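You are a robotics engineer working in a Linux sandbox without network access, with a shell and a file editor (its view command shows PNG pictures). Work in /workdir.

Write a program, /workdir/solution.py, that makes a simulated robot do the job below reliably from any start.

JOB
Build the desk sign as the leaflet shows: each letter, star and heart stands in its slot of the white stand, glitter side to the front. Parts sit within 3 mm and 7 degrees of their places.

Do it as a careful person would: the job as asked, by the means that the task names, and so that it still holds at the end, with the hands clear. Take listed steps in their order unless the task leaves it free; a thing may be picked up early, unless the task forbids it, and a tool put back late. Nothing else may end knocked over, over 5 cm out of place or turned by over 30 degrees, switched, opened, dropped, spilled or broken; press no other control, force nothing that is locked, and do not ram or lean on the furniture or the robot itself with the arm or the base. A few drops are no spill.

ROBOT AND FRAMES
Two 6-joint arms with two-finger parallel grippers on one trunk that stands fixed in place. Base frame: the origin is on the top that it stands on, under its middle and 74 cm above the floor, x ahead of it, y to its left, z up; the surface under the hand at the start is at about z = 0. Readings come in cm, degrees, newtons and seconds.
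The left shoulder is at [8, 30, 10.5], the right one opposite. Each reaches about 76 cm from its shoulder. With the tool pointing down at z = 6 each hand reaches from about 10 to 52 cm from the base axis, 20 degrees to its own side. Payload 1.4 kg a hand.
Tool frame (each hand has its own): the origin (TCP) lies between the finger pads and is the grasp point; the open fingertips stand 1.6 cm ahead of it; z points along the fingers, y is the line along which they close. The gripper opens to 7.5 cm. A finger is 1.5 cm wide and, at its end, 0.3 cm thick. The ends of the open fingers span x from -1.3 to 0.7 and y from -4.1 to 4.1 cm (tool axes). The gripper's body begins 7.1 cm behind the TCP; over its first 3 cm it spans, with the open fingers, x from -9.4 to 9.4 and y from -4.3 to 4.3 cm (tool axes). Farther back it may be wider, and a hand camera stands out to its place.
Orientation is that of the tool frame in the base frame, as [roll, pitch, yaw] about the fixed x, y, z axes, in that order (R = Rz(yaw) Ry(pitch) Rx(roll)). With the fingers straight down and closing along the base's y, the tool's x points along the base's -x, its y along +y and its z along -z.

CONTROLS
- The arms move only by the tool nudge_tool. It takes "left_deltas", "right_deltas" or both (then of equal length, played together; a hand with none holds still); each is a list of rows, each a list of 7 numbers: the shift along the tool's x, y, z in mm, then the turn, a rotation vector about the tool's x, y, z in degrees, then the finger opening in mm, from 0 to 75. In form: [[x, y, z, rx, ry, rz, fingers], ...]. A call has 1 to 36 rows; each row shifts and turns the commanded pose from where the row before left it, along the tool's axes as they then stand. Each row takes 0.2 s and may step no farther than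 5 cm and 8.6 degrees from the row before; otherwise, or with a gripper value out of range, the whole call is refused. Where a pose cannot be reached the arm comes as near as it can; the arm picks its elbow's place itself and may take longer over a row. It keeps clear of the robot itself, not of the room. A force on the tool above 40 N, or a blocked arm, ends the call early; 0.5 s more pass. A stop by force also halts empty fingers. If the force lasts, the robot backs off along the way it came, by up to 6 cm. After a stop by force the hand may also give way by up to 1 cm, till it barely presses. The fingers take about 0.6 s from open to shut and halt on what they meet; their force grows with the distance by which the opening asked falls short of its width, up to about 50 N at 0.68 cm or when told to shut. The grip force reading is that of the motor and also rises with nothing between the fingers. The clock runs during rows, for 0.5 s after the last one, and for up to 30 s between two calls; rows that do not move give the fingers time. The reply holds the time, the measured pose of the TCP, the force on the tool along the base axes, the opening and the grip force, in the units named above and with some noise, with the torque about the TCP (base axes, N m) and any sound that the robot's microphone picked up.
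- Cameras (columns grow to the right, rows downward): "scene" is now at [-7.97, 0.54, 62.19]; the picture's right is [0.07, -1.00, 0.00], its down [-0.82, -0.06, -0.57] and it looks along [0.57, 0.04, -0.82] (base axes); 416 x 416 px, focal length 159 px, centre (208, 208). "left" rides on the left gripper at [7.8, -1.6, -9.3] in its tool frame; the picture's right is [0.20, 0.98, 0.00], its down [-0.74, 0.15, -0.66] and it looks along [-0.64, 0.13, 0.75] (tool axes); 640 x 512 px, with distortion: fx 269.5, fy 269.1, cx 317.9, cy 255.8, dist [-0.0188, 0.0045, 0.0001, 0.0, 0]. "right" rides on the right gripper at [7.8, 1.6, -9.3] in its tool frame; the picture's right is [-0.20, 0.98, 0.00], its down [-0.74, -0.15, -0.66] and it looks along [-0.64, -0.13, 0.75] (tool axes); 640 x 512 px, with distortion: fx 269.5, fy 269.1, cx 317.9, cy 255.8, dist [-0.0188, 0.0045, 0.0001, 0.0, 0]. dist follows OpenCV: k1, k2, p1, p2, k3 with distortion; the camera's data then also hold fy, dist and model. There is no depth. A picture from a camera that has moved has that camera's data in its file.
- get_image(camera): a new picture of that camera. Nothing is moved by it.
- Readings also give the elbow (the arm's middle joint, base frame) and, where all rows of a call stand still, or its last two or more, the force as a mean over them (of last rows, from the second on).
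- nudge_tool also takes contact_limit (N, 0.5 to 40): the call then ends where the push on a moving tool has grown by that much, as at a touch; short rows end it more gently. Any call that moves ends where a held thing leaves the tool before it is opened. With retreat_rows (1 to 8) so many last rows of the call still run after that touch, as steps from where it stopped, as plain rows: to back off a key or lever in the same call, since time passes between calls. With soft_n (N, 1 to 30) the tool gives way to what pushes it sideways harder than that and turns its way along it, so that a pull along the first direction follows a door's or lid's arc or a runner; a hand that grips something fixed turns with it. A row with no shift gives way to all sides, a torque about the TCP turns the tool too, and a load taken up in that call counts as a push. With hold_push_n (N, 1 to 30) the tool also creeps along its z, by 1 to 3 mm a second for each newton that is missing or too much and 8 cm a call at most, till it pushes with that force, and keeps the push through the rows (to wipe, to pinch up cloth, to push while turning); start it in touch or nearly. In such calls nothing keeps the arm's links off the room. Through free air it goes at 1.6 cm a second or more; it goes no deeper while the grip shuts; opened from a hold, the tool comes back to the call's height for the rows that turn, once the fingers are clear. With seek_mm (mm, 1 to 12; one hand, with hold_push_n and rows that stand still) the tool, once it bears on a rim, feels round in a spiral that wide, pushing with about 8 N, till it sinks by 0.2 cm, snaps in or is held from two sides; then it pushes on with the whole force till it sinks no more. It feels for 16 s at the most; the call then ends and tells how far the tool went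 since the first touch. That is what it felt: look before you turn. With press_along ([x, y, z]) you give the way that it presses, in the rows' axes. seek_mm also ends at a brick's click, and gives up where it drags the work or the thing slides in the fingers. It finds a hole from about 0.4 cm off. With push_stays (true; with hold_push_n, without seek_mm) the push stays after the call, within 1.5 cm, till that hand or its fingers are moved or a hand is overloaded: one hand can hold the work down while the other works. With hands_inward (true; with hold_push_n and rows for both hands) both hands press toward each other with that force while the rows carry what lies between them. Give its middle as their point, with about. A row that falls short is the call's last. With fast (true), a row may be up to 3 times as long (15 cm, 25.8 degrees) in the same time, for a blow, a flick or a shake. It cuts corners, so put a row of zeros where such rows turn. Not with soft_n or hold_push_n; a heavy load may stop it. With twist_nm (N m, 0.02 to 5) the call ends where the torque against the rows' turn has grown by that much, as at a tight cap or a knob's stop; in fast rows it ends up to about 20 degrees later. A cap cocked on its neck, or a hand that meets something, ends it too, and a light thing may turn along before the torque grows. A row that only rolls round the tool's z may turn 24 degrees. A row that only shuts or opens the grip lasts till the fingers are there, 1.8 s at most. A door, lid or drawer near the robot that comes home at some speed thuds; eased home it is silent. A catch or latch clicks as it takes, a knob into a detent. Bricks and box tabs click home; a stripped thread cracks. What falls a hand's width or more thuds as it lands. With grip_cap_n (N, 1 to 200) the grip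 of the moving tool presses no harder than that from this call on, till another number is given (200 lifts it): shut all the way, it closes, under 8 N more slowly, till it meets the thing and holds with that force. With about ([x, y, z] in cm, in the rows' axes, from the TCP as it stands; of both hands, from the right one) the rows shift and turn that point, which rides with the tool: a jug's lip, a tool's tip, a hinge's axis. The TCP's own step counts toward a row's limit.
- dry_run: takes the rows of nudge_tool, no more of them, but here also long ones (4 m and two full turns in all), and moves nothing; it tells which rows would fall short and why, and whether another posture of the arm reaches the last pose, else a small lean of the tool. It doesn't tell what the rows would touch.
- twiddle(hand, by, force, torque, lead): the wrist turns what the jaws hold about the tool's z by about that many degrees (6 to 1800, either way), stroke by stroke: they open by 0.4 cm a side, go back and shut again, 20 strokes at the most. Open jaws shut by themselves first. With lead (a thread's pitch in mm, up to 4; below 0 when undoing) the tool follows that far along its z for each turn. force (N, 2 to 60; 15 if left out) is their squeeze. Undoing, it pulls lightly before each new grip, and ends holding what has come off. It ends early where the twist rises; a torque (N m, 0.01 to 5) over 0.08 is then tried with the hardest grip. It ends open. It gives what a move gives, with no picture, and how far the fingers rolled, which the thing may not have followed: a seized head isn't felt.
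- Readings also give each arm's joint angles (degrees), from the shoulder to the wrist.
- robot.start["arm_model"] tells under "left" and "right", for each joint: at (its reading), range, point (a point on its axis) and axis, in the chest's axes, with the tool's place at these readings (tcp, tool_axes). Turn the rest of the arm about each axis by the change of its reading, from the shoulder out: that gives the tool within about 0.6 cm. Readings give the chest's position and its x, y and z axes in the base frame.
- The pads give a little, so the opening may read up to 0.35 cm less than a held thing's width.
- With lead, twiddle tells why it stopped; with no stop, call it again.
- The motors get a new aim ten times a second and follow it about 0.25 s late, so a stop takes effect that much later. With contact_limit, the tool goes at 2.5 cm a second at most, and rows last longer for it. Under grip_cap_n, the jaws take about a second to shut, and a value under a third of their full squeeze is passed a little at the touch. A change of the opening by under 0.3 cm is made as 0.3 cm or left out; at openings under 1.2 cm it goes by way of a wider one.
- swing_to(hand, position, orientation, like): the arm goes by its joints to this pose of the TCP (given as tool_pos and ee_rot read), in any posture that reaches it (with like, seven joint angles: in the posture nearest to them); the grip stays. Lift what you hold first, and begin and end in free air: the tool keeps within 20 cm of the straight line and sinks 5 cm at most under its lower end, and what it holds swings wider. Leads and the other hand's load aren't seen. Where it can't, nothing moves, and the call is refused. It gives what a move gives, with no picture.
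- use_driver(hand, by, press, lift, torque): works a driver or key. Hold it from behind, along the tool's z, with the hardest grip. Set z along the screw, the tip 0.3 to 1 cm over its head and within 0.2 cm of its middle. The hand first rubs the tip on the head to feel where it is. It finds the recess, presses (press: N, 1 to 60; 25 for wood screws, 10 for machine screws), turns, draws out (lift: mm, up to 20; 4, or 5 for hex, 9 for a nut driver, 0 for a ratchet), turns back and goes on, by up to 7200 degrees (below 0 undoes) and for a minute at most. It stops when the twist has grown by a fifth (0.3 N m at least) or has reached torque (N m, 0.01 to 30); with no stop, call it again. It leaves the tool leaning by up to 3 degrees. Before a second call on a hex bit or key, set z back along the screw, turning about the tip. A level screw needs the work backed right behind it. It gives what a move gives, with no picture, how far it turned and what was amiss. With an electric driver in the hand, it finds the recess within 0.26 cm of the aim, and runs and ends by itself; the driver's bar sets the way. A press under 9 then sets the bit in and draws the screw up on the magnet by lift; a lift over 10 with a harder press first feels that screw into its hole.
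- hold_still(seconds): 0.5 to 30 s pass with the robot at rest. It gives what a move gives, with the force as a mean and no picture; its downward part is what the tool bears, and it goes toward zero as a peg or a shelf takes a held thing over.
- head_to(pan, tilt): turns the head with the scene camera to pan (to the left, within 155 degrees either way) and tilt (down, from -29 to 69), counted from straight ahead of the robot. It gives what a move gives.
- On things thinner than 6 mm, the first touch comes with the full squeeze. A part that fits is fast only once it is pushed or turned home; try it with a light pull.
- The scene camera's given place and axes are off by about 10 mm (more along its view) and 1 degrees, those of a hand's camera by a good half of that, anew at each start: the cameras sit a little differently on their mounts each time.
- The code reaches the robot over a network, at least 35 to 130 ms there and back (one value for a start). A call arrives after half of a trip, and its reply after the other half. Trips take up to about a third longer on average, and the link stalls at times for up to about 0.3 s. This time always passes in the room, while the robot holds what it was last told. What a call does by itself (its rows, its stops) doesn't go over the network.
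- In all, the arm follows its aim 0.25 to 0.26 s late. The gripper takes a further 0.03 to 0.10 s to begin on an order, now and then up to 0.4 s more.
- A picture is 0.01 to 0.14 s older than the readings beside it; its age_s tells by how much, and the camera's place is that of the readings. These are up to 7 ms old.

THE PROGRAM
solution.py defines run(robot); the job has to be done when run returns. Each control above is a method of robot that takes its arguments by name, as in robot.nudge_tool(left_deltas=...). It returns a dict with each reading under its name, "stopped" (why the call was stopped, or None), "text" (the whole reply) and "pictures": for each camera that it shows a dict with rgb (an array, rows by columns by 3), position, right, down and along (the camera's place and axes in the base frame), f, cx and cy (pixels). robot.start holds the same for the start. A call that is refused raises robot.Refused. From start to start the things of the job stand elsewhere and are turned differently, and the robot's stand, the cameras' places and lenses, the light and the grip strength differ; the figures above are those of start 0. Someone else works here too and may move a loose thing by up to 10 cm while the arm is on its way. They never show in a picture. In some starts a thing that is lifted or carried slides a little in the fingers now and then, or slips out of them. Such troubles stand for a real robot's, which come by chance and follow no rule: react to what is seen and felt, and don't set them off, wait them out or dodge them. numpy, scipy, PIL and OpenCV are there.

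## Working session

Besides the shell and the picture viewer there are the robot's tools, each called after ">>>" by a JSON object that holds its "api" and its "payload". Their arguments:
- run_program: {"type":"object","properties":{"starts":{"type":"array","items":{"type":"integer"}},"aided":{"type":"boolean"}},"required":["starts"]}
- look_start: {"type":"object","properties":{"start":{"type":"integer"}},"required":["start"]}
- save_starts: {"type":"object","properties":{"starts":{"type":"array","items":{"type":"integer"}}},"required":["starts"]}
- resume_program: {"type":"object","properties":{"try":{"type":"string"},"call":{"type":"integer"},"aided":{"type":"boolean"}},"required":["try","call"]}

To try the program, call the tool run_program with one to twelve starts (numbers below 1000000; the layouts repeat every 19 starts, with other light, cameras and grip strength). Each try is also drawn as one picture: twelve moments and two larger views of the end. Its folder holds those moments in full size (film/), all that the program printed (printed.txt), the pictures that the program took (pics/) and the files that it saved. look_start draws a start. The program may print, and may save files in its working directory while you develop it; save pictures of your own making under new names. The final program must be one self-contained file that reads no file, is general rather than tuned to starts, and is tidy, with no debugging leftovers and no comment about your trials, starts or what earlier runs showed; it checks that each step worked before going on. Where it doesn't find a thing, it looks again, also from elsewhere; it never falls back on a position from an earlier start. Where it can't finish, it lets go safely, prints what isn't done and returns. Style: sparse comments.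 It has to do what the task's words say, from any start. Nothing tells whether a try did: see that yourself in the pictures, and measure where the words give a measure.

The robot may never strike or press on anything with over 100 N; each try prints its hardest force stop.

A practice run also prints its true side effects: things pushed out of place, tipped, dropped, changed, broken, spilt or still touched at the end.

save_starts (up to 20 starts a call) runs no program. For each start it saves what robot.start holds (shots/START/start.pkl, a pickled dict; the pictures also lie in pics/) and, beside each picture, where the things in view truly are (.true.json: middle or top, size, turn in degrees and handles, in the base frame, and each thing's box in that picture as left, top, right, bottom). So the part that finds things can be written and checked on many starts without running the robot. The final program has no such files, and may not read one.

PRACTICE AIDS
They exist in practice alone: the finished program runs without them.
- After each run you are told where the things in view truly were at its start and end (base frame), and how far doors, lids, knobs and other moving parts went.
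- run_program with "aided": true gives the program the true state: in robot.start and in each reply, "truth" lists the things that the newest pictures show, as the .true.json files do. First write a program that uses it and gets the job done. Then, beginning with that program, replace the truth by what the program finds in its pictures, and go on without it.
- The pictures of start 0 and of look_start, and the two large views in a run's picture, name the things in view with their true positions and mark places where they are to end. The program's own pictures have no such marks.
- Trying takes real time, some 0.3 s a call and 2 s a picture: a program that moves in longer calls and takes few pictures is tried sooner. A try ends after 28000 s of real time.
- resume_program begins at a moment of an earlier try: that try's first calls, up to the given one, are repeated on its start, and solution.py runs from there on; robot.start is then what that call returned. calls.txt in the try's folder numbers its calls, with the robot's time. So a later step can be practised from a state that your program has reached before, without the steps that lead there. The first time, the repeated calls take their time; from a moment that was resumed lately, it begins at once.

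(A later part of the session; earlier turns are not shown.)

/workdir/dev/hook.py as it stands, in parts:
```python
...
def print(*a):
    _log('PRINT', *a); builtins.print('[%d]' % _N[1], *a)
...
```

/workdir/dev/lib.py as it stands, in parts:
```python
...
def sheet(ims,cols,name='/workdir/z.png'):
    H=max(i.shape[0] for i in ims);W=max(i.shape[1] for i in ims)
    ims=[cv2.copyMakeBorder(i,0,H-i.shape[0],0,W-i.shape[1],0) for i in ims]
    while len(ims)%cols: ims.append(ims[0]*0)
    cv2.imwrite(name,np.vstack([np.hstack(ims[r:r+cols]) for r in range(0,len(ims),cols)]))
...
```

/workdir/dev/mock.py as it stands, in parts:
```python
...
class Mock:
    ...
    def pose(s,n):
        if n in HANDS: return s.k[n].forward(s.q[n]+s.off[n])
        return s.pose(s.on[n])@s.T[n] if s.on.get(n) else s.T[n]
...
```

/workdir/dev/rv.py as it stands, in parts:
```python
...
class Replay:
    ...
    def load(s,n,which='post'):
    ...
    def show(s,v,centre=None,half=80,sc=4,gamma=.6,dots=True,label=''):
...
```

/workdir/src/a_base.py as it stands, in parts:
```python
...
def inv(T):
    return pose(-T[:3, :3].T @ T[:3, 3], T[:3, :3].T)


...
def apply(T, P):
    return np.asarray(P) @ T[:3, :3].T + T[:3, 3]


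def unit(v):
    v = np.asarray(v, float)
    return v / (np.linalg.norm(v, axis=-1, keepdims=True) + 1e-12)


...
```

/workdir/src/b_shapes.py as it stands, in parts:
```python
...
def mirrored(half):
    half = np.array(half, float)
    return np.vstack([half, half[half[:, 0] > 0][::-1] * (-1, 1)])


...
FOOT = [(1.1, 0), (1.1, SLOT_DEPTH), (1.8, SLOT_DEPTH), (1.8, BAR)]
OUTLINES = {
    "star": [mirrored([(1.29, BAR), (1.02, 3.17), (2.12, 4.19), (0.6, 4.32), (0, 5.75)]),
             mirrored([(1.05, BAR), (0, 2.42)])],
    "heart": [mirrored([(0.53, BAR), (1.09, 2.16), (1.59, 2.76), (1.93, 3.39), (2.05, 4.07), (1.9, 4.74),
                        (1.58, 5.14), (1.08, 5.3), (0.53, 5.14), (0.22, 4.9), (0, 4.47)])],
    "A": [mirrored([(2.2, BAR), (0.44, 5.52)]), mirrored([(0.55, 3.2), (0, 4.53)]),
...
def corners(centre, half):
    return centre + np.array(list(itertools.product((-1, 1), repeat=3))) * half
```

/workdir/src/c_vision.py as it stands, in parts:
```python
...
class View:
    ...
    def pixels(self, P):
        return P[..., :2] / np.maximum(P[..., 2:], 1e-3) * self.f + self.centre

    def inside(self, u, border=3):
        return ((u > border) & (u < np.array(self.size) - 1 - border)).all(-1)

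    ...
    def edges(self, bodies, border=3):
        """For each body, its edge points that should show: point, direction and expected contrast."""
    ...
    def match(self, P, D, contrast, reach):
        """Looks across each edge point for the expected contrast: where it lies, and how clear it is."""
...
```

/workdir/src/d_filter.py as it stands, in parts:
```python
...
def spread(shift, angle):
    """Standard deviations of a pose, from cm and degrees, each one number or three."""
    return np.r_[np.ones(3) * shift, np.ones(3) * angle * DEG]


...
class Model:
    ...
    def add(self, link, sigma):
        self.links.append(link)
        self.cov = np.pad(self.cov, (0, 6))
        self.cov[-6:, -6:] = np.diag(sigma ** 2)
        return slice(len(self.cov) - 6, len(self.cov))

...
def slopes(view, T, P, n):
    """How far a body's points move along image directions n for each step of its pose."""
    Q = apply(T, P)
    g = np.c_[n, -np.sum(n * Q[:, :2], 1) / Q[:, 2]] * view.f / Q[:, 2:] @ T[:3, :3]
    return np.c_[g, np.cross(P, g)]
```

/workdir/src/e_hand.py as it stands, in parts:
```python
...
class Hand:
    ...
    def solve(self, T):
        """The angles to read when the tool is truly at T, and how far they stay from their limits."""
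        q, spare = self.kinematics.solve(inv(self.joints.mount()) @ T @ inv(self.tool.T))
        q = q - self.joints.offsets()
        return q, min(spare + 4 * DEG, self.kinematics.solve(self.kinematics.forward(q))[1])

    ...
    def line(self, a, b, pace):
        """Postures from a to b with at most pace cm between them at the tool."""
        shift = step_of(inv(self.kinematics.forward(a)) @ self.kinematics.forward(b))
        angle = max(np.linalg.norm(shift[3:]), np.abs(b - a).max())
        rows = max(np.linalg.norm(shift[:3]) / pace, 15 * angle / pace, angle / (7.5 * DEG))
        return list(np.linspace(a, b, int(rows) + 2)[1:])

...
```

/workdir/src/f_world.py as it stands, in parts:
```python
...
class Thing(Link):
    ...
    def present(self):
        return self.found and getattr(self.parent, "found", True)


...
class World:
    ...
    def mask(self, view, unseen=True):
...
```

```bash
cd /workdir; cat dev/hook.py dev/res.py dev/x3.py dev/rv.py dev/mock.py dev/lg.sh dev/jumps.py dev/lib.py; ls runs
```

```text
# ================= development hooks
import pickle, time, traceback, builtins
np.set_printoptions(linewidth=200, suppress=True, precision=2)
_N = [0, 0]
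_T0 = time.time()
_C = collections.Counter()
_LOG = []
def _log(*a):
    _LOG.append('[%d] ' % _N[1] + ' '.join(map(str, a)))
    open('log.txt', 'a').write(_LOG[-1] + '\n')
def print(*a):
    _log('PRINT', *a); builtins.print('[%d]' % _N[1], *a)
def _wrap(cls, name, before=None, after=None):
    f = getattr(cls, name)
    def g(self, *a, **k):
        if before: before(self, *a, **k)
        r = f(self, *a, **k)
        if after: after(self, r, *a, **k)
        return r
    setattr(cls, name, g)
def _sd(v): return np.r_[v[:3] * 10, v[3:] / DEG]
def _state(w):
    return dict(model=w.model.save(), parents=[None if l.parent is None else w.model.links.index(l.parent) for l in w.model.links],
                found=[t.found for t in w.things], unseen=[s.unseen for s in w.spots], astray=[t.astray for t in w.things],
                parts={n: (None if p.spot is None else w.spots.index(p.spot), p.flipped) for n, p in w.parts.items()},
                hands=[(h.joints.read.copy(), h.width, h.opening, h.part and h.part.name, h.command.copy()) for h in w.hands])
def _truth(w, view):
    things = getattr(view, 'truth', None)
    if not things: return ''
    things = things['things'] if isinstance(things, dict) else things
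    for o in things:
        _TR[o['name'] + (str(o['centre'][1] > 0) if 'holder' in o['name'] else '')] = o
    txt = ''
    st = _TR.get('sign stand')
    for h in w.hands:
        if h.part and st:
            key = {'red star': 'star', 'blue star': 'star', 'heart': 'heart'}.get(h.part.name, h.part.name.lower() + ' letter')
            S = planar(*st['centre'][:2], .8, st['yaw'] * DEG) @ inv(w.stand.pose())
            c = apply(S @ h.part.pose(), h.part.boxes[0][0])
            cand = [o for o in things if o['name'].endswith(' ' + key)]
            if cand:
                o = min(cand, key=lambda o: np.linalg.norm(o['centre'] - c))
                txt += ' true %s tilt %s/%.0f' % ((S @ h.part.pose())[:3, :3].T @ (o['centre'] - c) * 10, o['tilt'], np.arccos(min(1, (S @ h.part.pose())[2, 2])) / DEG)
    return txt
_TR = {}
def _before_take(w, view): w._pre = _state(w)
def _after_take(w, r, view):
    if not hasattr(view, 'number'): return
    pickle.dump(dict(pre=w._pre, post=_state(w), pic=view.raw, eye=view.eye and view.eye.name, truth=view.truth), open('v%03d.pkl' % view.number, 'wb'))
    txt = ' '.join('%s%s:%d/%.2f' % ('!' if missing(s) else '', t.name[:3], s.due, s.share) for t, s in view.supports.items() if s.due > 4 and (missing(s) or not isinstance(t, Part) or t.parent in [h.tool for h in w.hands]))
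    for h in w.hands:
        for p in w.parts.values():
            if p.parent is h.tool and p.found:
                txt += ' | grip d %s sd %s' % (_sd(step_of(inv(w._pre['model'][0][w.model.links.index(p)]) @ p.T))[[0, 1, 2, 4]], _sd(p.sigma())[[0, 2, 4]])
    _log('  v%03d' % view.number, view.eye.name if view.eye else 'scene', txt, _truth(w, view))
def _after_pic(w, view, eye):
    view.number = _N[0]; _N[0] += 1; view.raw = w.robot.last_picture; view.truth = w.robot.last_truth
    pickle.dump(dict(pre=_state(w), post=_state(w), pic=view.raw, eye=view.eye and view.eye.name, truth=view.truth), open('v%03d.pkl' % view.number, 'wb'))
_wrap(World, 'take_in', _before_take, _after_take)
_wrap(World, 'picture', None, _after_pic)
def _spot(w, s): return s and w.spots.index(s)
_wrap(Job, 'pick', lambda j, p, h, side, lean: (_C.update(['pick']), _log('PICK', p.name, h.name, side, lean, 'from', _spot(j.world, p.spot), 't=%d' % (time.time() - _T0))))
_wrap(Job, 'place', lambda j, h, s, f: (setattr(j.world, '_spot', (s, f)), _log('PLACE', h.part.name, _spot(j.world, s), f)), lambda j, r, h, s, f: (setattr(j.world, '_spot', None), _log('  seated', _sd(step_of(inv(s.seat(f)) @ s.part.T)))))
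_wrap(Job, 'settle', None, lambda j, r, h, *a: (_C.update(['land'] if h.part else []), _log('  settled')))
_wrap(Job, 'inspect', lambda j, h: (_C.update(['inspect']), _log('INSPECT', h.unsure)))
_wrap(Job, 'survey', lambda j: (_C.update(['survey']), _log('SURVEY', [t.astray for t in j.world.carriers])))
_wrap(Job, 'identify', None, lambda j, r: _log('identified', [(p.name, _spot(j.world, p.spot), p.flipped) for p in j.world.parts.values()], '\n', getattr(j, 'table', np.zeros(10)).reshape(10, -1)))
def _after_play(h, stopped, path, *a, **k):
    w = _W[0]; r = h.reply; txt = ''
    if h.part and getattr(w, '_spot', None):
        e = _sd(step_of(inv(w._spot[0].pose(w._spot[1])) @ h.part.pose()))
        if e[2] < 24: _log('    foot', e, 'cmd-read', (h.command[:3, 3] - read_pose(r, h.name)[:3, 3]) * 10, 'F', r[h.name + '_wrist_force'], 'w', h.width)
    off = np.abs(h.joints.read - h.commanded()).max() / DEG
    if stopped or off > 2.5 or 'short' in r['text'] or 'ound' in r['text']: _log('    !!', stopped, (h.joints.read - h.commanded()) / DEG, [l for l in r['text'].split('\n') if not l.startswith(('left', 'right', 'chest', 'head', 'clock'))])
_wrap(Hand, 'play', None, _after_play)
_W = []
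_wrap(World, '__init__', lambda w, robot: _W.append(w))
class _Robot:
    def __init__(s, r): s._r = r; s.start = r.start; s.Refused = r.Refused
    def __getattr__(s, n):
        def f(**k):
            r = getattr(s._r, n)(**k); _N[1] += 1
            if n == 'get_image': s.last_picture = dict(r['pictures'][k['camera']]); s.last_truth = r.get('truth')
            if r.get('stopped') or 'ound' in r.get('text', ''): _log('    reply', n, r['stopped'], [l for l in r['text'].split('\n') if not l.startswith(('left', 'right', 'chest', 'head'))])
            return r
        return f
_run = run
def run(robot):
    pickle.dump({k: v for k, v in robot.start.items()}, open('start.pkl', 'wb'))
    try: _run(_Robot(robot))
    except Exception: print(traceback.format_exc()[-700:])
    print('real', round(time.time() - _T0), 'cpu', round(time.process_time()), dict(_C))
_wrap(World, 'find', None, lambda w, r, view, thing, least: _log('  find', thing.name, r, thing.hint[:2, 3], round(yaw_of(thing.hint) / DEG)))

def _restore(robot, run, n):
    import glob
    d = '/workdir/runs/' + run
    robot.start = pickle.load(open(d + '/start.pkl', 'rb'))
    pickle.dump(robot.start, open('start.pkl', 'wb'))
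    job = Job(robot); w = job.world
    st = pickle.load(open(d + '/v%03d.pkl' % n, 'rb'))['post']
    w.model.restore(st['model'])
    for l, p in zip(w.model.links, st['parents']): l.parent = None if p is None else w.model.links[p]
    for t, f in zip(w.things, st['found']): t.found = f
    for sp, u in zip(w.spots, st['unseen']): sp.unseen = u; sp.part = None
    for nme, (k, f) in st['parts'].items():
        p = w.parts[nme]; p.spot = None if k is None else w.spots[k]; p.flipped = f
        if p.spot: p.spot.part = p
    for h, (read, width, op, part, cmd) in zip(w.hands, st['hands']):
        h.joints.read = read; h.width = width; h.opening = op; h.part = w.parts[part] if part else None; h.command = cmd
    return job
def run(robot):
    try: _experiment(_Robot(robot))
    except Exception: print(traceback.format_exc())
    _log('real time', round(time.time() - _T0))
def _experiment(robot):
    job = _restore(robot, '015_start103', 27); w = job.world; hand = w.hands[1]; part = hand.part
    spot, flipped = w.stand.spots[2], 0
    w._spot = (spot, flipped)
    def target(shift, tilt, s):
        V = np.array([1.1 * s[0], 0.6 * s[1], 0])
        R = pose(V) @ pose(R=turn((-s[1] * 5 * DEG * tilt, s[0] * 3 * DEG * tilt, 0))) @ pose(-V)
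        return spot.pose() @ pose(shift) @ R @ inv(part.T)
    def foot(): return (inv(spot.pose()) @ part.pose())[:3, 3]
    def go(delta, *ways):
        path, a = [], hand.commanded()
        for T, n in ways:
            b = hand.solve(T)[0] + delta
            path += list(np.linspace(a, b, n + 1)[1:]); a = b
        hand.move(path)
    for e, s in (((0, 0), (1, 1)), ((.15, .15), (1, 1)), ((-.15, -.15), (1, 1)), ((.15, -.15), (1, 1)), ((-.15, .15), (1, 1)),
                 ((0, 0), (-1, -1)), ((.15, .15), (-1, -1)), ((-.15, -.15), (-1, -1)), ((.15, -.15), (-1, 1)), ((-.15, .15), (1, -1))):
        e, s = np.array(e), np.array(s); _log('TRY', e, s)
        o = e - 0.13 * s
        hand.lags = []
        job.settle(hand, lambda: target((*o, 1.65), 1, s), part.T[:3, 3], (0.07, 0.07, 0.3), 2)
        delta = hand.commanded() - hand.solve(target((*o, 1.65), 1, s))[0]
        go(delta, (target((*o, 0.8), 1, s), 6))
        go(delta, (target((*(o + 0.3 * s), 0.7), 1, s), 4))
        go(delta, (target((*(o + 0.55 * s), 0.55), 1, s), 4))
        go(delta, (target((*(e + 0.1 * s), -0.2), 0, s), 6))
        _log('RESULT', e, s, foot() * 10)
        go(delta, (target((*e, 0.8), 0, s), 4), (target((*e, 3), 0, s), 6))
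        spot.thing.doubt(spread((0.08, 0.08, 0), (0, 0, 0.3)))
        part.doubt(spread((0.03, 0.02, 0.03), (0.4, 0.8, 0.1)), (0, 0, GRIP_HEIGHT))
        job.check_grip(hand)
from lib import *
class Replay:
    def __init__(s,run):
        s.dir=glob.glob(f'/workdir/runs/{int(run):03d}_*')[0] if str(run).isdigit() else run
        class R: pass
        s.robot=R();s.robot.start=pickle.load(open(s.dir+'/start.pkl','rb'));s.w=World(s.robot)
    def load(s,n,which='post'):
        d=pickle.load(open(s.dir+'/v%03d.pkl'%n,'rb'));st=d[which];w=s.w
        w.model.restore(st['model'])
        for l,p in zip(w.model.links,st['parents']): l.parent=None if p is None else w.model.links[p]
        for t,f in zip(w.things,st['found']): t.found=f
        for sp,u in zip(w.spots,st['unseen']): sp.unseen=u;sp.part=None
        for nme,(k,f) in st['parts'].items():
            p=w.parts[nme];p.spot=None if k is None else w.spots[k];p.flipped=f
            if p.spot: p.spot.part=p
        for h,(read,width,op,part,cmd) in zip(w.hands,st['hands']):
            h.joints.read=read;h.width=width;h.opening=op;h.part=w.parts[part] if part else None;h.command=cmd
        v=View(d['pic']);v.eye=next((h for h in w.hands if h.name==d['eye']),None);v.camera=v.eye.camera if v.eye else w.head_camera;v.T=v.camera.pose();v.pic=d['pic']
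        return v
    def show(s,v,centre=None,half=80,sc=4,gamma=.6,dots=True,label=''):
        w=s.w;E=w.edges(v);back=inv(v.T)
        im=(255*(v.rgb/255)**gamma).astype(np.uint8);x0=y0=0
        if centre is not None:
            c=v.pixels(apply(back,centre));x0,y0=np.clip(c-half,0,np.array(v.size)-2*half).astype(int);im=im[y0:y0+2*half,x0:x0+2*half]
        im=cv2.resize(im,None,fx=sc,fy=sc,interpolation=cv2.INTER_CUBIC)
        M=w.model.match(v,v.camera,E,2)
        for t,(P,D,c) in E.items() if dots else ():
            U=v.pixels(apply(back@t.pose(),P));u,n,clear=M[t];hit=(np.abs(np.sum((u-U)*n,1))<1.2)&(clear>.1)
            for u,h in zip(U,hit): cv2.circle(im,tuple(np.round(((u-(x0,y0)+.5)*sc-.5)*16).astype(int)),18,(0,255,0) if h else (255,0,255),-1,cv2.LINE_AA,4)
        im=(im[::-1,::-1,::-1] if v.eye else im[...,::-1]).copy()
        cv2.putText(im,label,(4,14),0,.5,(0,255,255),1);return im
if __name__=='__main__':
    r=Replay(sys.argv[1]);name=sys.argv[2];ims=[]
    for n in map(int,sys.argv[3:]):
        v=r.load(n)
        if name=='-': ims.append(r.show(v,None,sc=1,label=str(n)))
        else: ims.append(r.show(v,apply(r.w.parts[name].pose(),(0,0,2)),half=70,sc=3,label=str(n)))
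    sheet(ims,2 if name=='-' else 3)
import sys,os,json,copy
from lib import *
class Mock:
    class Refused(Exception): pass
    def __init__(s,st,seed=0):
        s.start=pickle.load(open(f'/workdir/shots/{st}/start.pkl','rb'));tr=json.load(open(f'/workdir/shots/{st}/pics/000_scene.true.json'))['things']
        s.rng=np.random.default_rng(seed);P=lambda o:planar(*o['centre'][:2],.8,o['yaw']*DEG);s.calls=0;s.events=[];s.worst=9
        bd=[P(o) for o in tr if o['name']=='work board'][0]
        s.T={'board':bd,'stand':[P(o) for o in tr if o['name']=='sign stand'][0],'h0':bd@pose((-29.5,-5.5,0)),'h1':bd@pose((29.5,-5.5,0))}
        s.solid={'board':make_board(),'stand':make_stand(),'h0':make_holder(),'h1':make_holder(),**{n:make_part(n) for n in SIGN}}
        s.spots=[('stand',pose((x,y,z-1.2))) for x,y,z in STAND_SLOTS]+[(h,pose((x,y,z-1.2))) for h in('h0','h1') for x,y,z in HOLDER_SLOTS]
        s.on={}
        for n,(h,T) in zip(['E','blue star','U','A','T','S','V','heart','red star','O'],s.spots[10:]): s.on[n]=h;s.T[n]=T@ABOUT_FACE if n in'TUS' else T
        s.k={h:Kinematics(s.start,h) for h in HANDS};s.cmd={h:read_pose(s.start,h) for h in HANDS};s.q={h:s.k[h].solve(s.cmd[h])[0] for h in HANDS}
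        s.M={h:inv(s.cmd[h])@View(s.start['pictures'][h]).read for h in HANDS};s.w={h:7.5 for h in HANDS}
        s.off={h:s.rng.normal(size=6)*Joints.STEADY*.7 for h in HANDS};s.g={h:Gripper(h) for h in HANDS}
        for c in('left','right','scene'): s.start['pictures'][c]=s.get_image(c)['pictures'][c]
    def pose(s,n):
        if n in HANDS: return s.k[n].forward(s.q[n]+s.off[n])
        return s.pose(s.on[n])@s.T[n] if s.on.get(n) else s.T[n]
    def attach(s,n,to,T=None):
        T=s.pose(n) if T is None else T;s.on[n]=to;s.T[n]=inv(s.pose(to))@T if to else T
    def get_image(s,camera):
        p=dict(s.start['pictures'][camera]);p.pop('dist',None);h,w=p['rgb'].shape[:2]
        if camera in HANDS:
            R=s.k[camera].forward(s.q[camera])@s.M[camera];C=s.pose(camera)@s.M[camera];p.update(position=R[:3,3],right=R[:3,0],down=R[:3,1],along=R[:3,2],fy=p['f'],dist=[0,0,0,0,0])
        else: C=View(p).read
        v=View(dict(p,rgb=np.zeros((h*2,w*2,3)),f=p['f']*2,fy=p['f']*2,cx=p['cx']*2,cy=p['cy']*2))
        im=COLOURS[v.draw([(b,inv(C)@s.pose(n)) for n,b in s.solid.items()])[0]]
        for a in HANDS: block(v,[apply(inv(C)@s.pose(a),P) for P in s.g[a].pieces(s.w[a])],0)
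        im[v.blocked>0]=35;p['rgb']=np.clip(cv2.resize(im,(w,h),interpolation=cv2.INTER_AREA)+s.rng.normal(size=(h,w,3))*2,0,255).astype(np.uint8)
        return {'pictures':{camera:p},'stopped':None,'text':''}
    def held(s,h): return next((n for n in SIGN if s.on[n]==h),None)
    def nudge_tool(s,left_deltas=None,right_deltas=None,**k):
        s.calls+=1;stopped=None
        for h,rows in zip(HANDS,(left_deltas,right_deltas)):
            if rows is None: continue
            if not 1<=len(rows)<=36 or any(np.linalg.norm(r[:3])>50 or np.linalg.norm(r[3:6])>8.6 or not 0<=r[6]<=75 for r in rows): raise s.Refused('rows')
            for r in rows:
                s.cmd[h]=s.cmd[h]@step(np.array(r[:6])*Hand.ROW);q,sp=s.k[h].solve(s.cmd[h]);assert sp>-1*DEG,(sp,q/DEG)
                f=Hand.FRICTION*(1+.25*s.rng.normal(size=6));s.q[h]=np.clip(s.q[h],q-f,q+f);n=s.held(h);w=r[6]/10
                if n and w>1.3: s.drop(n);n=None
                if not n and w<1.2<=s.w[h]:
                    for m in SIGN:
                        T=inv(s.pose(h))@s.pose(m);c=apply(T,(0,0,3.5))
                        if abs(c[1])<1.2 and np.linalg.norm(c)<2.5 and abs(T[1,1])>.95:
                            if s.on[m] in HANDS: continue
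                            s.attach(m,h);s.T[m][:3,:3]=turn(np.cross(T[:3,1],(0,np.sign(T[1,1]),0)))@T[:3,:3];s.T[m][1,3]=0;n=m;break
                s.w[h]=1.1 if n else w
            for e in list(s.events):
                r=e(s,h)
                if r: s.events.remove(e);stopped=r if isinstance(r,str) else None
        r={'stopped':stopped,'text':''}
        for h in HANDS:
            T=s.k[h].forward(s.q[h]);r.update({h+'_tool_pos':T[:3,3].round(2),h+'_ee_rot':Rotation.from_matrix(T[:3,:3]).as_euler('xyz',degrees=True).round(1),h+'_width':s.w[h],h+'_wrist_force':[0,0,0]})
        return r
    def drop(s,n):
        for h,T in s.spots:
            for F in(np.eye(4),ABOUT_FACE):
                e=step_of(inv(s.pose(h)@T@F)@s.pose(n))
                if np.abs(e[:2]).max()<.3 and e[2]<1 and np.abs(e[3:]).max()<.15: s.on[n]=h;s.T[n]=T@F;print('   MOCK',n,'seated',e[:3]*10);return
        print('   MOCK',n,'released off slot');s.attach(n,None)
    def report(s):
        print('MOCK result',[n for i,n in enumerate(SIGN) if not(s.on[n]=='stand' and np.allclose(s.T[n],s.spots[i][1]))] or 'all done',s.calls)
if __name__=='__main__':
    os.makedirs('/tmp/mock'+sys.argv[1]+'',exist_ok=True);os.chdir('/tmp/mock'+sys.argv[1]+'');os.system('rm -f /tmp/mock'+sys.argv[1]+'/*');G={}
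    exec(compile(open('/workdir/solution.py').read(),'/workdir/solution.py','exec'),G)
    m=Mock(int(sys.argv[1]));G['run'](m);m.report()
#!/bin/bash
grep -v "^ \[" /workdir/runs/*$1/log.txt | awk -v a=$2 -v b=$3 '{n=substr($1,2)+0} n>=a&&n<=b' | grep -v "settled${4:+\|$4}" | sed 's/cmd-read.*F / F/; s/boa:[0-9./]* //; s/ hol:[0-9./]*//g; s/  */ /g' | cut -c1-170
import re,sys,glob,numpy as np
np.set_printoptions(precision=1,suppress=True)
allv=[]
for d in sorted(glob.glob(f'/workdir/runs/{sys.argv[1]}*')):
    prev=None
    for l in open(d+'/log.txt'):
        if 'PICK' in l: prev=None;name=l.split('PICK')[1].strip()
        m=re.search(r'grip d \[([^\]]*)\].*true \[([^\]]*)\] tilt (\S+)',l)
        if m:
            g,t=(np.array(m[k].split(),float) for k in(1,2))
            if np.abs(t).max()>2.6 and (prev is None or np.abs(t-prev).max()>2): print(d[-12:],name[:26],l.split()[:3],'d',g,'true',t,'prev',prev,m[3])
            prev=t
            if np.abs(t).max()<3 and 'scene' not in l: allv.append(t)
print(np.mean(allv,0),np.std(allv,0))
import pickle,sys,glob,time,os
import numpy as np
np.set_printoptions(linewidth=200,suppress=True,precision=2)
for _f in sorted(glob.glob('/workdir/src/[a-y]_*.py')): exec(compile(open(_f).read(),_f,'exec'))
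def rpose(r,h): return pose(r[h+'_tool_pos'],Rotation.from_euler('xyz',r[h+'_ee_rot'],degrees=True).as_matrix())
def overlay(view,bodies,sc=1.5,gamma=.7,crop=None,flip=True,col=(0,255,0)):
    im=(255*(view.rgb/255)**gamma).astype(np.uint8);x0=y0=0
    if crop: x0,y0,x1,y1=crop;im=im[y0:y1,x0:x1]
    im=cv2.resize(im,None,fx=sc,fy=sc,interpolation=cv2.INTER_CUBIC)
    for (s,T),(P,D,c) in zip(bodies,view.edges(bodies)):
        for u in view.pixels(apply(T,P)): cv2.circle(im,tuple(np.round(((u-(x0,y0)+.5)*sc-.5)*16).astype(int)),12,col,-1,cv2.LINE_AA,4)
    return (im[::-1,::-1,::-1] if flip else im[...,::-1]).copy()
def sheet(ims,cols,name='/workdir/z.png'):
    H=max(i.shape[0] for i in ims);W=max(i.shape[1] for i in ims)
    ims=[cv2.copyMakeBorder(i,0,H-i.shape[0],0,W-i.shape[1],0) for i in ims]
    while len(ims)%cols: ims.append(ims[0]*0)
    cv2.imwrite(name,np.vstack([np.hstack(ims[r:r+cols]) for r in range(0,len(ims),cols)]))
def adj(T):
    R=T[:3,:3];p=T[:3,3];S=np.array([[0,-p[2],p[1]],[p[2],0,-p[0]],[-p[1],p[0],0]])
    return np.block([[R,S@R],[np.zeros((3,3)),R]])
def rigid_fit(view,edges,T,reaches=(6,4,3,2,2),prior=None):
    P,D,c=edges
    for reach in reaches:
        u,n,w=view.match(apply(T,P),D@T[:3,:3].T,c,reach)
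        for it in range(4):
            Q=apply(T,P);r=np.sum((u-view.pixels(Q))*n,1)
            g=np.c_[n,-np.sum(n*Q[:,:2],1)/Q[:,2]]*view.f/Q[:,2:]@T[:3,:3]
            J=np.c_[g,np.cross(P,g)];W=w/(1+(r/(reach/5))**2)**2
            H=J.T@(J*W[:,None])+(np.eye(6)*1e-3 if prior is None else prior);T=T@step(np.linalg.solve(H,J.T@(W*r)))
    return T,H,r,w
002_start1
003_start0
004_start0
004_start3
005_start0
005_start10
005_start14
006_start0
007_start0
007_start3
008_start5
009_start8
010_start8
011_start8
012_start8
013_start8
014_start0
014_start11
014_start8
014_start9
015_start100
015_start101
015_start102
015_start103
015_start104
015_start105
015_start106
015_start107
015_start108
015_start109
016_start103
```

```bash
cd /workdir/dev; cat > shp.py <<'EOF'
# rectified, averaged front views of each part, from many pictures
from rv import *
import sys
acc={}
RES=0.02;xs=np.arange(-2.8,2.8,RES);zs=np.arange(6.4,-0.4,-RES)
G=np.stack(np.meshgrid(xs,zs),-1)
data={}
for d in sorted(glob.glob('/workdir/runs/015_*')):
    r=Replay(d);w=r.w
    for f in sorted(glob.glob(d+'/v*.pkl')):
        n=int(f[-7:-4]);v=r.load(n)
        if not v.eye: continue
        w.mask(v);back=inv(v.T)
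        things=[t for t in w.things if t.present()];own=None
        for p in w.parts.values():
            if not p.found or not p.spot: continue
            T=back@p.pose();c=apply(T,(0,0,3.5));C=inv(T)[:3,3]-(0,0,3.5)
            dist=np.linalg.norm(c);cs=abs(C[1])/dist
            if dist>30 or cs<0.62 or not v.inside(v.pixels(apply(T,corners((0,0,3.5),(2.8,.6,3))))).all(): continue
            data.setdefault(p.name,[]).append((d,n,dist,cs,C[1]>0))
pickle.dump(data,open('/tmp/shp.pkl','wb'))
for k,v in data.items(): print(k,len(v),np.percentile([x[2] for x in v],[0,10,50]))
EOF
time python shp.py
```

```text
S 14 [15.87 16.2  26.53]
O 16 [24.97 25.92 29.26]
T 17 [23.76 25.97 27.06]
E 13 [25.26 25.26 25.47]
blue star 14 [16.11 23.86 24.73]
heart 3 [16.83 16.91 17.26]
U 18 [22.47 26.33 26.86]
V 15 [23.29 23.48 25.38]
A 6 [15.77 15.91 16.27]
red star 17 [11.58 16.61 29.13]
real	0m20.251s
user	0m23.498s
sys	0m2.221s
```

```bash
cd /workdir/dev; grep -n "PRINT\|!V\|!S" ../runs/015_start101/log.txt | head -20; grep -n "PRINT\|!S" ../runs/015_start107/log.txt | head -20
```

```text
41:[25]   v008 right hol:50/0.62 boa:7/1.00 !V:54/0.34 
42:[25] PRINT Looking again: the V isn't where it was.
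49:[35]   v012 right hol:51/0.67 boa:6/1.00 !V:59/0.33 
50:[35] PRINT Looking again: the V isn't where it was.
57:[45]   v016 right hol:47/0.60 boa:7/1.00 !V:55/0.36 
58:[45] PRINT Looking again: the V isn't where it was.
65:[55]   v020 right hol:53/0.68 boa:6/1.00 !V:54/0.36 
66:[55] PRINT Looking again: the V isn't where it was.
73:[65]   v024 right hol:48/0.56 boa:7/1.00 !V:55/0.32 
74:[65] PRINT Looking again: the V isn't where it was.
95:[94]   v034 right sta:96/0.99 hol:49/0.95 hol:30/0.97 boa:19/1.00 !V:49/0.29 
96:[94] PRINT Looking again: the V isn't where it was.
97:[94] PRINT real 193 cpu 20 {'survey': 6, 'pick': 7, 'land': 1}
287:[311]   v102 right sta:38/0.98 hol:70/0.71 hol:68/0.95 boa:22/1.00 !S:46/0.38 
288:[311] PRINT Looking again: the S isn't where it was.
293:[318]   v105 right sta:33/0.97 hol:79/0.74 hol:65/1.00 boa:21/1.00 !S:47/0.29 
294:[318] PRINT Looking again: the S isn't where it was.
299:[325]   v108 right sta:31/0.95 hol:79/0.74 hol:66/0.97 boa:22/1.00 !S:49/0.31 
300:[325] PRINT Looking again: the S isn't where it was.
305:[332]   v111 right sta:44/1.00 hol:67/0.72 hol:59/0.99 boa:24/1.00 !S:49/0.31 
306:[332] PRINT Looking again: the S isn't where it was.
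318:[342]   v115 right sta:27/1.00 hol:76/0.75 hol:62/1.00 boa:17/1.00 !S:42/0.37 
319:[342] PRINT Looking again: the S isn't where it was.
344:[376]   v128 left hol:100/0.85 boa:14/1.00 !S:16/0.34 | grip d [ 0.22 -0.13  0.02 -0.01] sd [0.46 0.3  0.64] 
429:[467] PRINT Looking again: the A isn't in its slot.
430:[467] PRINT real 1225 cpu 65 {'survey': 6, 'pick': 17, 'land': 26, 'inspect': 6}
```

```bash
cd /workdir/dev; cat > cu.py <<'EOF'
from rv import *
ims=[]
for run,name,n in [a.split(':') for a in sys.argv[1:]]:
    r=Replay('../runs/'+run);v=r.load(int(n));name=name.replace('_',' ')
    for dots in (False,True): ims.append(r.show(v,apply(r.w.parts[name].pose(),(0,0,3)),half=100,sc=2.5,dots=dots,gamma=.5,label=f'{run} {n}'))
sheet(ims,4 if len(ims)>4 else 2)
EOF
python cu.py 015_start101:V:8 015_start107:S:105
```

```text
(no output)
```

View /workdir/z.png

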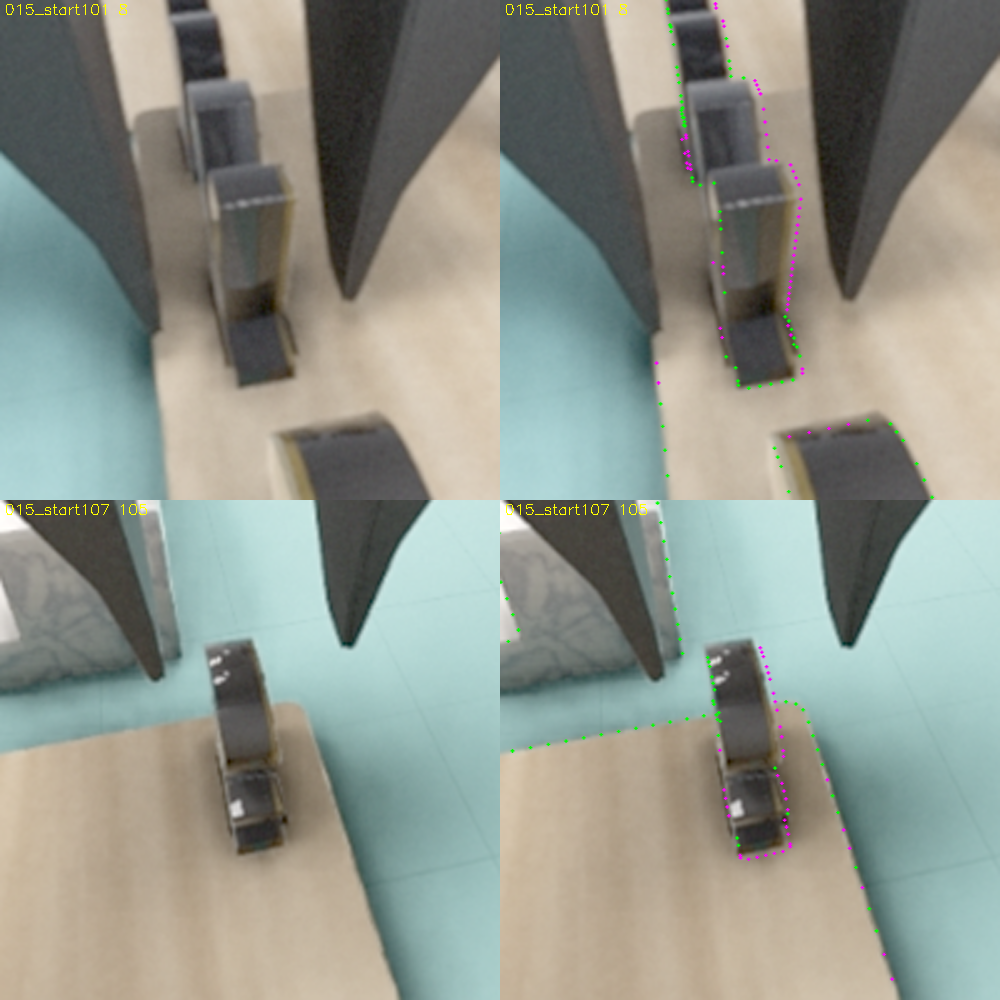

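```bash
cd /workdir/dev; cat > shp2.py <<'EOF'
# residuals of part edges
from rv import *
rows=[]
for d in sorted(glob.glob('/workdir/runs/015_*')):
    r=Replay(d);w=r.w
    for f in sorted(glob.glob(d+'/v*.pkl')):
        n=int(f[-7:-4]);v=r.load(n)
        if not v.eye: continue
        E=w.edges(v);back=inv(v.T)
        for p,(P,D,c) in E.items():
            if not isinstance(p,Part) or len(P)<15: continue
            T=back@p.pose();Q=apply(T,P);dist=np.linalg.norm(Q,axis=1)
            if dist.mean()>34: continue
            reach=int(np.clip(round(0.2*v.f/Q[:,2].mean()),2,5))
            u,nn,clear=v.match(Q,D@T[:3,:3].T,c,reach)
            res=np.sum((u-v.pixels(Q))*nn,1)
            S=slopes(v,T,P,nn)
            out=np.sign(c[:,0])  # brighter side along +n
            rows.append(dict(run=d[-3:],n=n,name=p.name,held=p.spot is None,P=P,D=D,res=res*out,S=S*out[:,None],clear=clear,C=inv(T)[:3,3],reach=reach))
pickle.dump(rows,open('/tmp/shp2.pkl','wb'));print(len(rows))
EOF
time python shp2.py; python - <<'EOF'
import json
for o in json.load(open('/workdir/shots/0/pics/000_scene.true.json'))['things']: print(o)
EOF
```

```text
2965
{'name': 'sign stand', 'centre': [32.0, 4.2, 3.9], 'size': [32.0, 9.8, 6.2], 'yaw': -90.0, 'tilt': 0, 'foot_top_z': [0.8, 7.0], 'box': [168, 194, 243, 224]}
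{'name': 'standing star', 'centre': [29.0, -21.7, 4.1], 'size': [4.3, 1.2, 5.7], 'yaw': -90.0, 'tilt': 0, 'foot_top_z': [1.3, 7.0], 'box': [261, 213, 272, 221]}
{'name': 'standing v letter', 'centre': [38.0, -25.3, 4.0], 'size': [3.9, 1.2, 5.5], 'yaw': -90.0, 'tilt': 0, 'foot_top_z': [1.3, 6.8], 'box': [266, 196, 278, 205]}
{'name': 'standing o letter', 'centre': [29.0, -28.9, 4.2], 'size': [4.3, 1.2, 5.8], 'yaw': -90.0, 'tilt': 0, 'foot_top_z': [1.3, 7.1], 'box': [277, 214, 290, 222]}
{'name': 'standing t letter', 'centre': [29.0, 30.1, 4.0], 'size': [3.6, 1.2, 5.5], 'yaw': 90.0, 'tilt': 0, 'foot_top_z': [1.3, 6.8], 'box': [140, 207, 151, 215]}
{'name': 'standing e letter', 'centre': [38.0, 40.5, 4.0], 'size': [3.6, 1.2, 5.5], 'yaw': -90.0, 'tilt': 0, 'foot_top_z': [1.3, 6.8], 'box': [124, 190, 135, 198]}
{'name': 'standing star', 'centre': [38.0, 33.7, 4.1], 'size': [4.3, 1.2, 5.7], 'yaw': -90.0, 'tilt': 0, 'foot_top_z': [1.3, 7.0], 'box': [138, 190, 149, 198]}
{'name': 'standing u letter', 'centre': [38.0, 26.9, 4.1], 'size': [3.6, 1.2, 5.5], 'yaw': 90.0, 'tilt': 0, 'foot_top_z': [1.3, 6.8], 'box': [153, 191, 163, 199]}
{'name': 'standing s letter', 'centre': [38.0, -18.5, 4.1], 'size': [3.6, 1.2, 5.6], 'yaw': 90.0, 'tilt': 0, 'foot_top_z': [1.3, 6.9], 'box': [251, 196, 261, 204]}
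{'name': 'standing a letter', 'centre': [29.0, 37.3, 4.1], 'size': [4.5, 1.2, 5.5], 'yaw': -90.0, 'tilt': 0, 'foot_top_z': [1.3, 6.8], 'box': [126, 206, 136, 214]}
{'name': 'standing heart', 'centre': [38.0, -32.1, 3.9], 'size': [4.2, 1.2, 5.3], 'yaw': -90.0, 'tilt': 0, 'foot_top_z': [1.3, 6.6], 'box': [281, 197, 293, 205]}
{'name': 'letter holder', 'centre': [33.5, 33.7, 1.7], 'size': [19.0, 13.0, 1.7], 'yaw': -90.0, 'tilt': 0, 'foot_top_z': [0.8, 2.5], 'box': [118, 193, 166, 220]}
{'name': 'letter holder', 'centre': [33.5, -25.3, 1.7], 'size': [19.0, 13.0, 1.7], 'yaw': -90.0, 'tilt': 0, 'foot_top_z': [0.8, 2.5], 'box': [248, 199, 296, 227]}
{'name': 'work board', 'centre': [39.0, 4.2, 0.4], 'size': [82.0, 34.0, 0.8], 'yaw': -90.0, 'tilt': 0, 'foot_top_z': [0.0, 0.8], 'box': [118, 173, 302, 239]}
{'name': 'sign leaflet', 'centre': [67.8, 0.7, 13.3], 'size': [42.0, 19.3, 26.5], 'yaw': -90.0, 'tilt': 0, 'foot_top_z': [0.0, 26.5], 'box': [174, 109, 263, 176]}
real	0m37.839s
user	0m41.224s
sys	0m2.148s
```

```bash
cd /workdir/dev; cat > shp3.py <<'EOF'
from lib import *
rows=pickle.load(open('/tmp/shp2.pkl','rb'))
def loops_of(name):
    outline,*holes=OUTLINES[name]
    return [np.vstack([mirrored(FOOT[::-1])[::-1],outline]),*[np.array(h,float) for h in holes]]
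ims=[];out={}
for key in OUTLINES:
    R=[r for r in rows if r['name'].split()[-1]==key]
    L=loops_of(key);V=np.vstack(L);nv=len(V);seg=[];o=0
    for l in L:
        seg+=[(o+i,o+(i+1)%len(l)) for i in range(len(l))];o+=len(l)
    seg=np.array(seg);A_,B_=V[seg[:,0]],V[seg[:,1]]
    blocks=[]
    for r in R:
        P=r['P'][:,[0,2]];d=B_-A_
        t=np.clip(np.sum((P[:,None]-A_)*d,2)/np.maximum(np.sum(d*d,1),1e-9),0,1)
        k=np.linalg.norm(A_+t[...,None]*d-P[:,None],axis=2).argmin(1);t=t[np.arange(len(P)),k]
        g=r['S'][:,:3];sc=np.linalg.norm(g,axis=1);m=g/sc[:,None]
        J=np.zeros((len(P),2*nv+5));i=np.arange(len(P))
        for c,ax in((0,0),(1,2)):
            np.add.at(J,(i,2*seg[k,0]+c),g[:,ax]*(1-t));np.add.at(J,(i,2*seg[k,1]+c),g[:,ax]*t)
        rim=np.abs(r['D'][:,1])<.5
        J[:,-5]=g[:,1]*(r['P'][:,1]>.3)*rim;J[:,-4]=-g[:,1]*(r['P'][:,1]<-.3)*rim
        J[:,-3]=sc*(np.abs(m[:,1])+np.hypot(m[:,0],m[:,2])-1)*rim
        J[:,-2]=1
        J[:,-1]=sc*np.clip(1-np.abs(unit(r['C']-r['P'])[:,1])/.3,0,1)*np.abs(m[:,1])*rim
        blocks.append((J,r['S'],r['res'],r['clear']))
    x=np.zeros(2*nv+5);nu=[np.zeros(6) for _ in blocks];Pn=np.diag(spread(.04,.5)**-2)
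    for it in range(8):
        H=np.diag(np.r_[np.full(2*nv,1/.012**2),np.full(5,1/.3**2)]);b=np.zeros(len(x));al=[]
        for j,(J,S,res,clear) in enumerate(blocks):
            e=res-J@x-S@nu[j];W=clear/(1+(e/1.0)**2)**2/.6**2/2
            Hs=np.linalg.inv(S.T@(S*W[:,None])+Pn);nu[j]=Hs@S.T@(W*(res-J@x));K=J.T@(S*W[:,None])
            H+=J.T@(J*W[:,None])-K@Hs@K.T;b+=J.T@(W*res)-K@Hs@S.T@(W*res);al.append(np.abs(e[clear>.1]))
        x=np.linalg.solve(H,b)
        if it in(0,7): print(key,len(R),'med',np.median(np.concatenate(al)).round(2),'back,front,bevel,px,graze',x[-5:].round(3))
    N=V+x[:-5].reshape(-1,2);out[key]=(V,N,[len(l) for l in L])
    im=np.full((420,330,3),255,np.uint8);f=lambda p:(int((165+p[0]*65)*16),int((400-p[1]*65)*16))
    for a,b_ in seg:
        cv2.line(im,f(V[a]),f(V[b_]),(200,200,200),1,cv2.LINE_AA,4);cv2.line(im,f(N[a]),f(N[b_]),(0,0,255),1,cv2.LINE_AA,4)
    ims.append(im)
sheet(ims,5);pickle.dump(out,open('/tmp/shp3.pkl','wb'))
EOF
time python shp3.py
```

```text
star 591 med 0.58 back,front,bevel,px,graze [-0.01 -0.01  0.01 -0.18  0.  ]
star 591 med 0.21 back,front,bevel,px,graze [-0.02 -0.04  0.   -0.14 -0.01]
heart 274 med 0.54 back,front,bevel,px,graze [ 0.01  0.   -0.03 -0.27 -0.  ]
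heart 274 med 0.2 back,front,bevel,px,graze [ 0.   -0.01 -0.05 -0.2  -0.02]
A 261 med 0.54 back,front,bevel,px,graze [-0.01 -0.02 -0.01 -0.19  0.01]
A 261 med 0.22 back,front,bevel,px,graze [-0.02 -0.05 -0.   -0.19  0.  ]
E 270 med 0.36 back,front,bevel,px,graze [-0.01 -0.02  0.02 -0.14  0.  ]
E 270 med 0.19 back,front,bevel,px,graze [ 0.   -0.03  0.01 -0.24  0.  ]
O 339 med 0.45 back,front,bevel,px,graze [ 0.   -0.01 -0.02 -0.22  0.01]
O 339 med 0.21 back,front,bevel,px,graze [ 0.   -0.03 -0.05 -0.2   0.03]
S 369 med 0.57 back,front,bevel,px,graze [-0.   -0.   -0.02 -0.11 -0.01]
S 369 med 0.27 back,front,bevel,px,graze [ 0.   -0.01 -0.04 -0.06 -0.03]
T 258 med 0.35 back,front,bevel,px,graze [ 0.   -0.01 -0.01 -0.2   0.01]
T 258 med 0.15 back,front,bevel,px,graze [-0.   -0.04  0.01 -0.3   0.03]
U 300 med 0.52 back,front,bevel,px,graze [-0.01 -0.01 -0.02 -0.19  0.  ]
U 300 med 0.19 back,front,bevel,px,graze [-0.03 -0.02 -0.01 -0.2   0.  ]
V 303 med 0.39 back,front,bevel,px,graze [ 0.01  0.01 -0.03 -0.21 -0.  ]
V 303 med 0.22 back,front,bevel,px,graze [ 0.04  0.01 -0.08 -0.3  -0.04]
real	0m1.935s
user	0m2.030s
sys	0m0.073s
```

View /workdir/z.png

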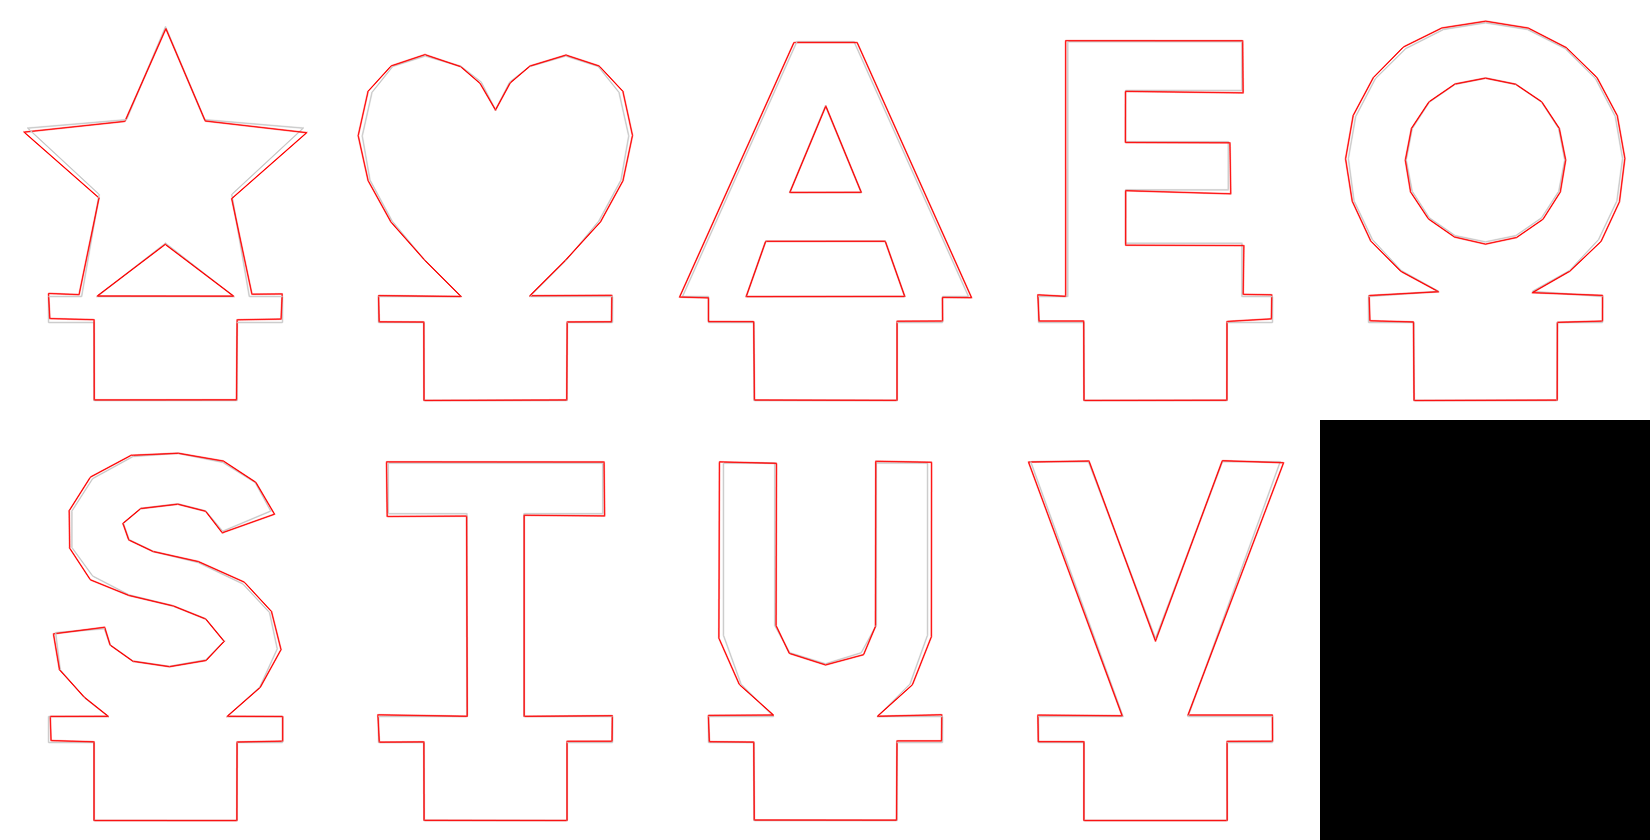

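```bash
cd /workdir/dev; python - <<'EOF'
from lib import *
out=pickle.load(open('/tmp/shp3.pkl','rb'))
for k,(V,N,ln) in out.items():
    o=0
    for i,l in enumerate(ln):
        n=N[o:o+l][8 if i==0 else 0:];o+=l
        if k not in 'ESO':
            v=V[o-l:o][8 if i==0 else 0:]
            res=[]
            for j,p in enumerate(v):
                if p[0]>=0:
                    m=np.linalg.norm(v-p*(-1,1),axis=1).argmin();res.append(tuple(((n[j]+n[m]*(-1,1))/2).round(2)))
            print(k,[(float(a),float(b)) for a,b in res])
        else: print(k,[(float(a),float(b)) for a,b in n.round(2)])
EOF
```

```text
star [(1.33, 1.63), (1.02, 3.11), (2.17, 4.12), (0.62, 4.3), (0.0, 5.72)]
star [(1.05, 1.61), (0.0, 2.4)]
heart [(0.53, 1.61), (1.09, 2.16), (1.61, 2.75), (1.96, 3.38), (2.11, 4.08), (1.96, 4.76), (1.6, 5.15), (1.08, 5.32), (0.53, 5.14), (0.23, 4.88), (0.0, 4.47)]
A [(2.25, 1.59), (0.49, 5.51)]
A [(0.55, 3.2), (0.0, 4.53)]
A [(1.22, 1.6), (0.92, 2.45)]
E [(1.35, 1.63), (1.36, 2.38), (-0.46, 2.39), (-0.46, 3.23), (1.16, 3.18), (1.15, 3.96), (-0.46, 3.97), (-0.46, 4.76), (1.35, 4.73), (1.34, 5.53), (-1.38, 5.54), (-1.38, 1.6)]
O [(0.72, 1.66), (1.3, 1.99), (1.78, 2.45), (2.06, 3.06), (2.14, 3.72), (2.03, 4.38), (1.72, 4.97), (1.24, 5.43), (0.66, 5.73), (0.0, 5.83), (-0.67, 5.73), (-1.26, 5.44), (-1.72, 4.97), (-2.03, 4.39), (-2.15, 3.72), (-2.05, 3.06), (-1.76, 2.45), (-1.3, 1.99), (-0.72, 1.67)]
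O [(1.23, 3.7), (1.14, 4.18), (0.87, 4.59), (0.47, 4.86), (0.0, 4.96), (-0.47, 4.87), (-0.87, 4.59), (-1.14, 4.19), (-1.23, 3.7), (-1.15, 3.21), (-0.88, 2.79), (-0.48, 2.51), (0.0, 2.41), (0.48, 2.51), (0.89, 2.79), (1.15, 3.21)]
S [(0.95, 1.6), (1.46, 2.05), (1.78, 2.63), (1.63, 3.21), (1.21, 3.67), (0.51, 3.98), (-0.19, 4.14), (-0.56, 4.32), (-0.65, 4.57), (-0.38, 4.8), (0.19, 4.87), (0.62, 4.76), (0.87, 4.43), (1.68, 4.71), (1.39, 5.2), (0.89, 5.53), (0.2, 5.65), (-0.53, 5.62), (-1.15, 5.28), (-1.48, 4.77), (-1.47, 4.19), (-1.16, 3.7), (-0.56, 3.46), (0.12, 3.3), (0.62, 3.1), (0.9, 2.76), (0.62, 2.46), (0.06, 2.37), (-0.5, 2.45), (-0.85, 2.7), (-0.93, 2.97), (-1.72, 2.87), (-1.63, 2.32), (-1.25, 1.89), (-0.88, 1.6)]
T [(0.44, 1.6), (0.44, 4.69), (1.67, 4.68), (1.67, 5.52)]
U [(0.8, 1.61), (1.33, 2.09), (1.63, 2.82), (1.63, 5.51), (0.76, 5.51), (0.76, 2.99), (0.57, 2.56), (0.0, 2.39)]
V [(0.51, 1.62), (1.96, 5.51), (1.03, 5.53), (0.0, 2.76)]
```

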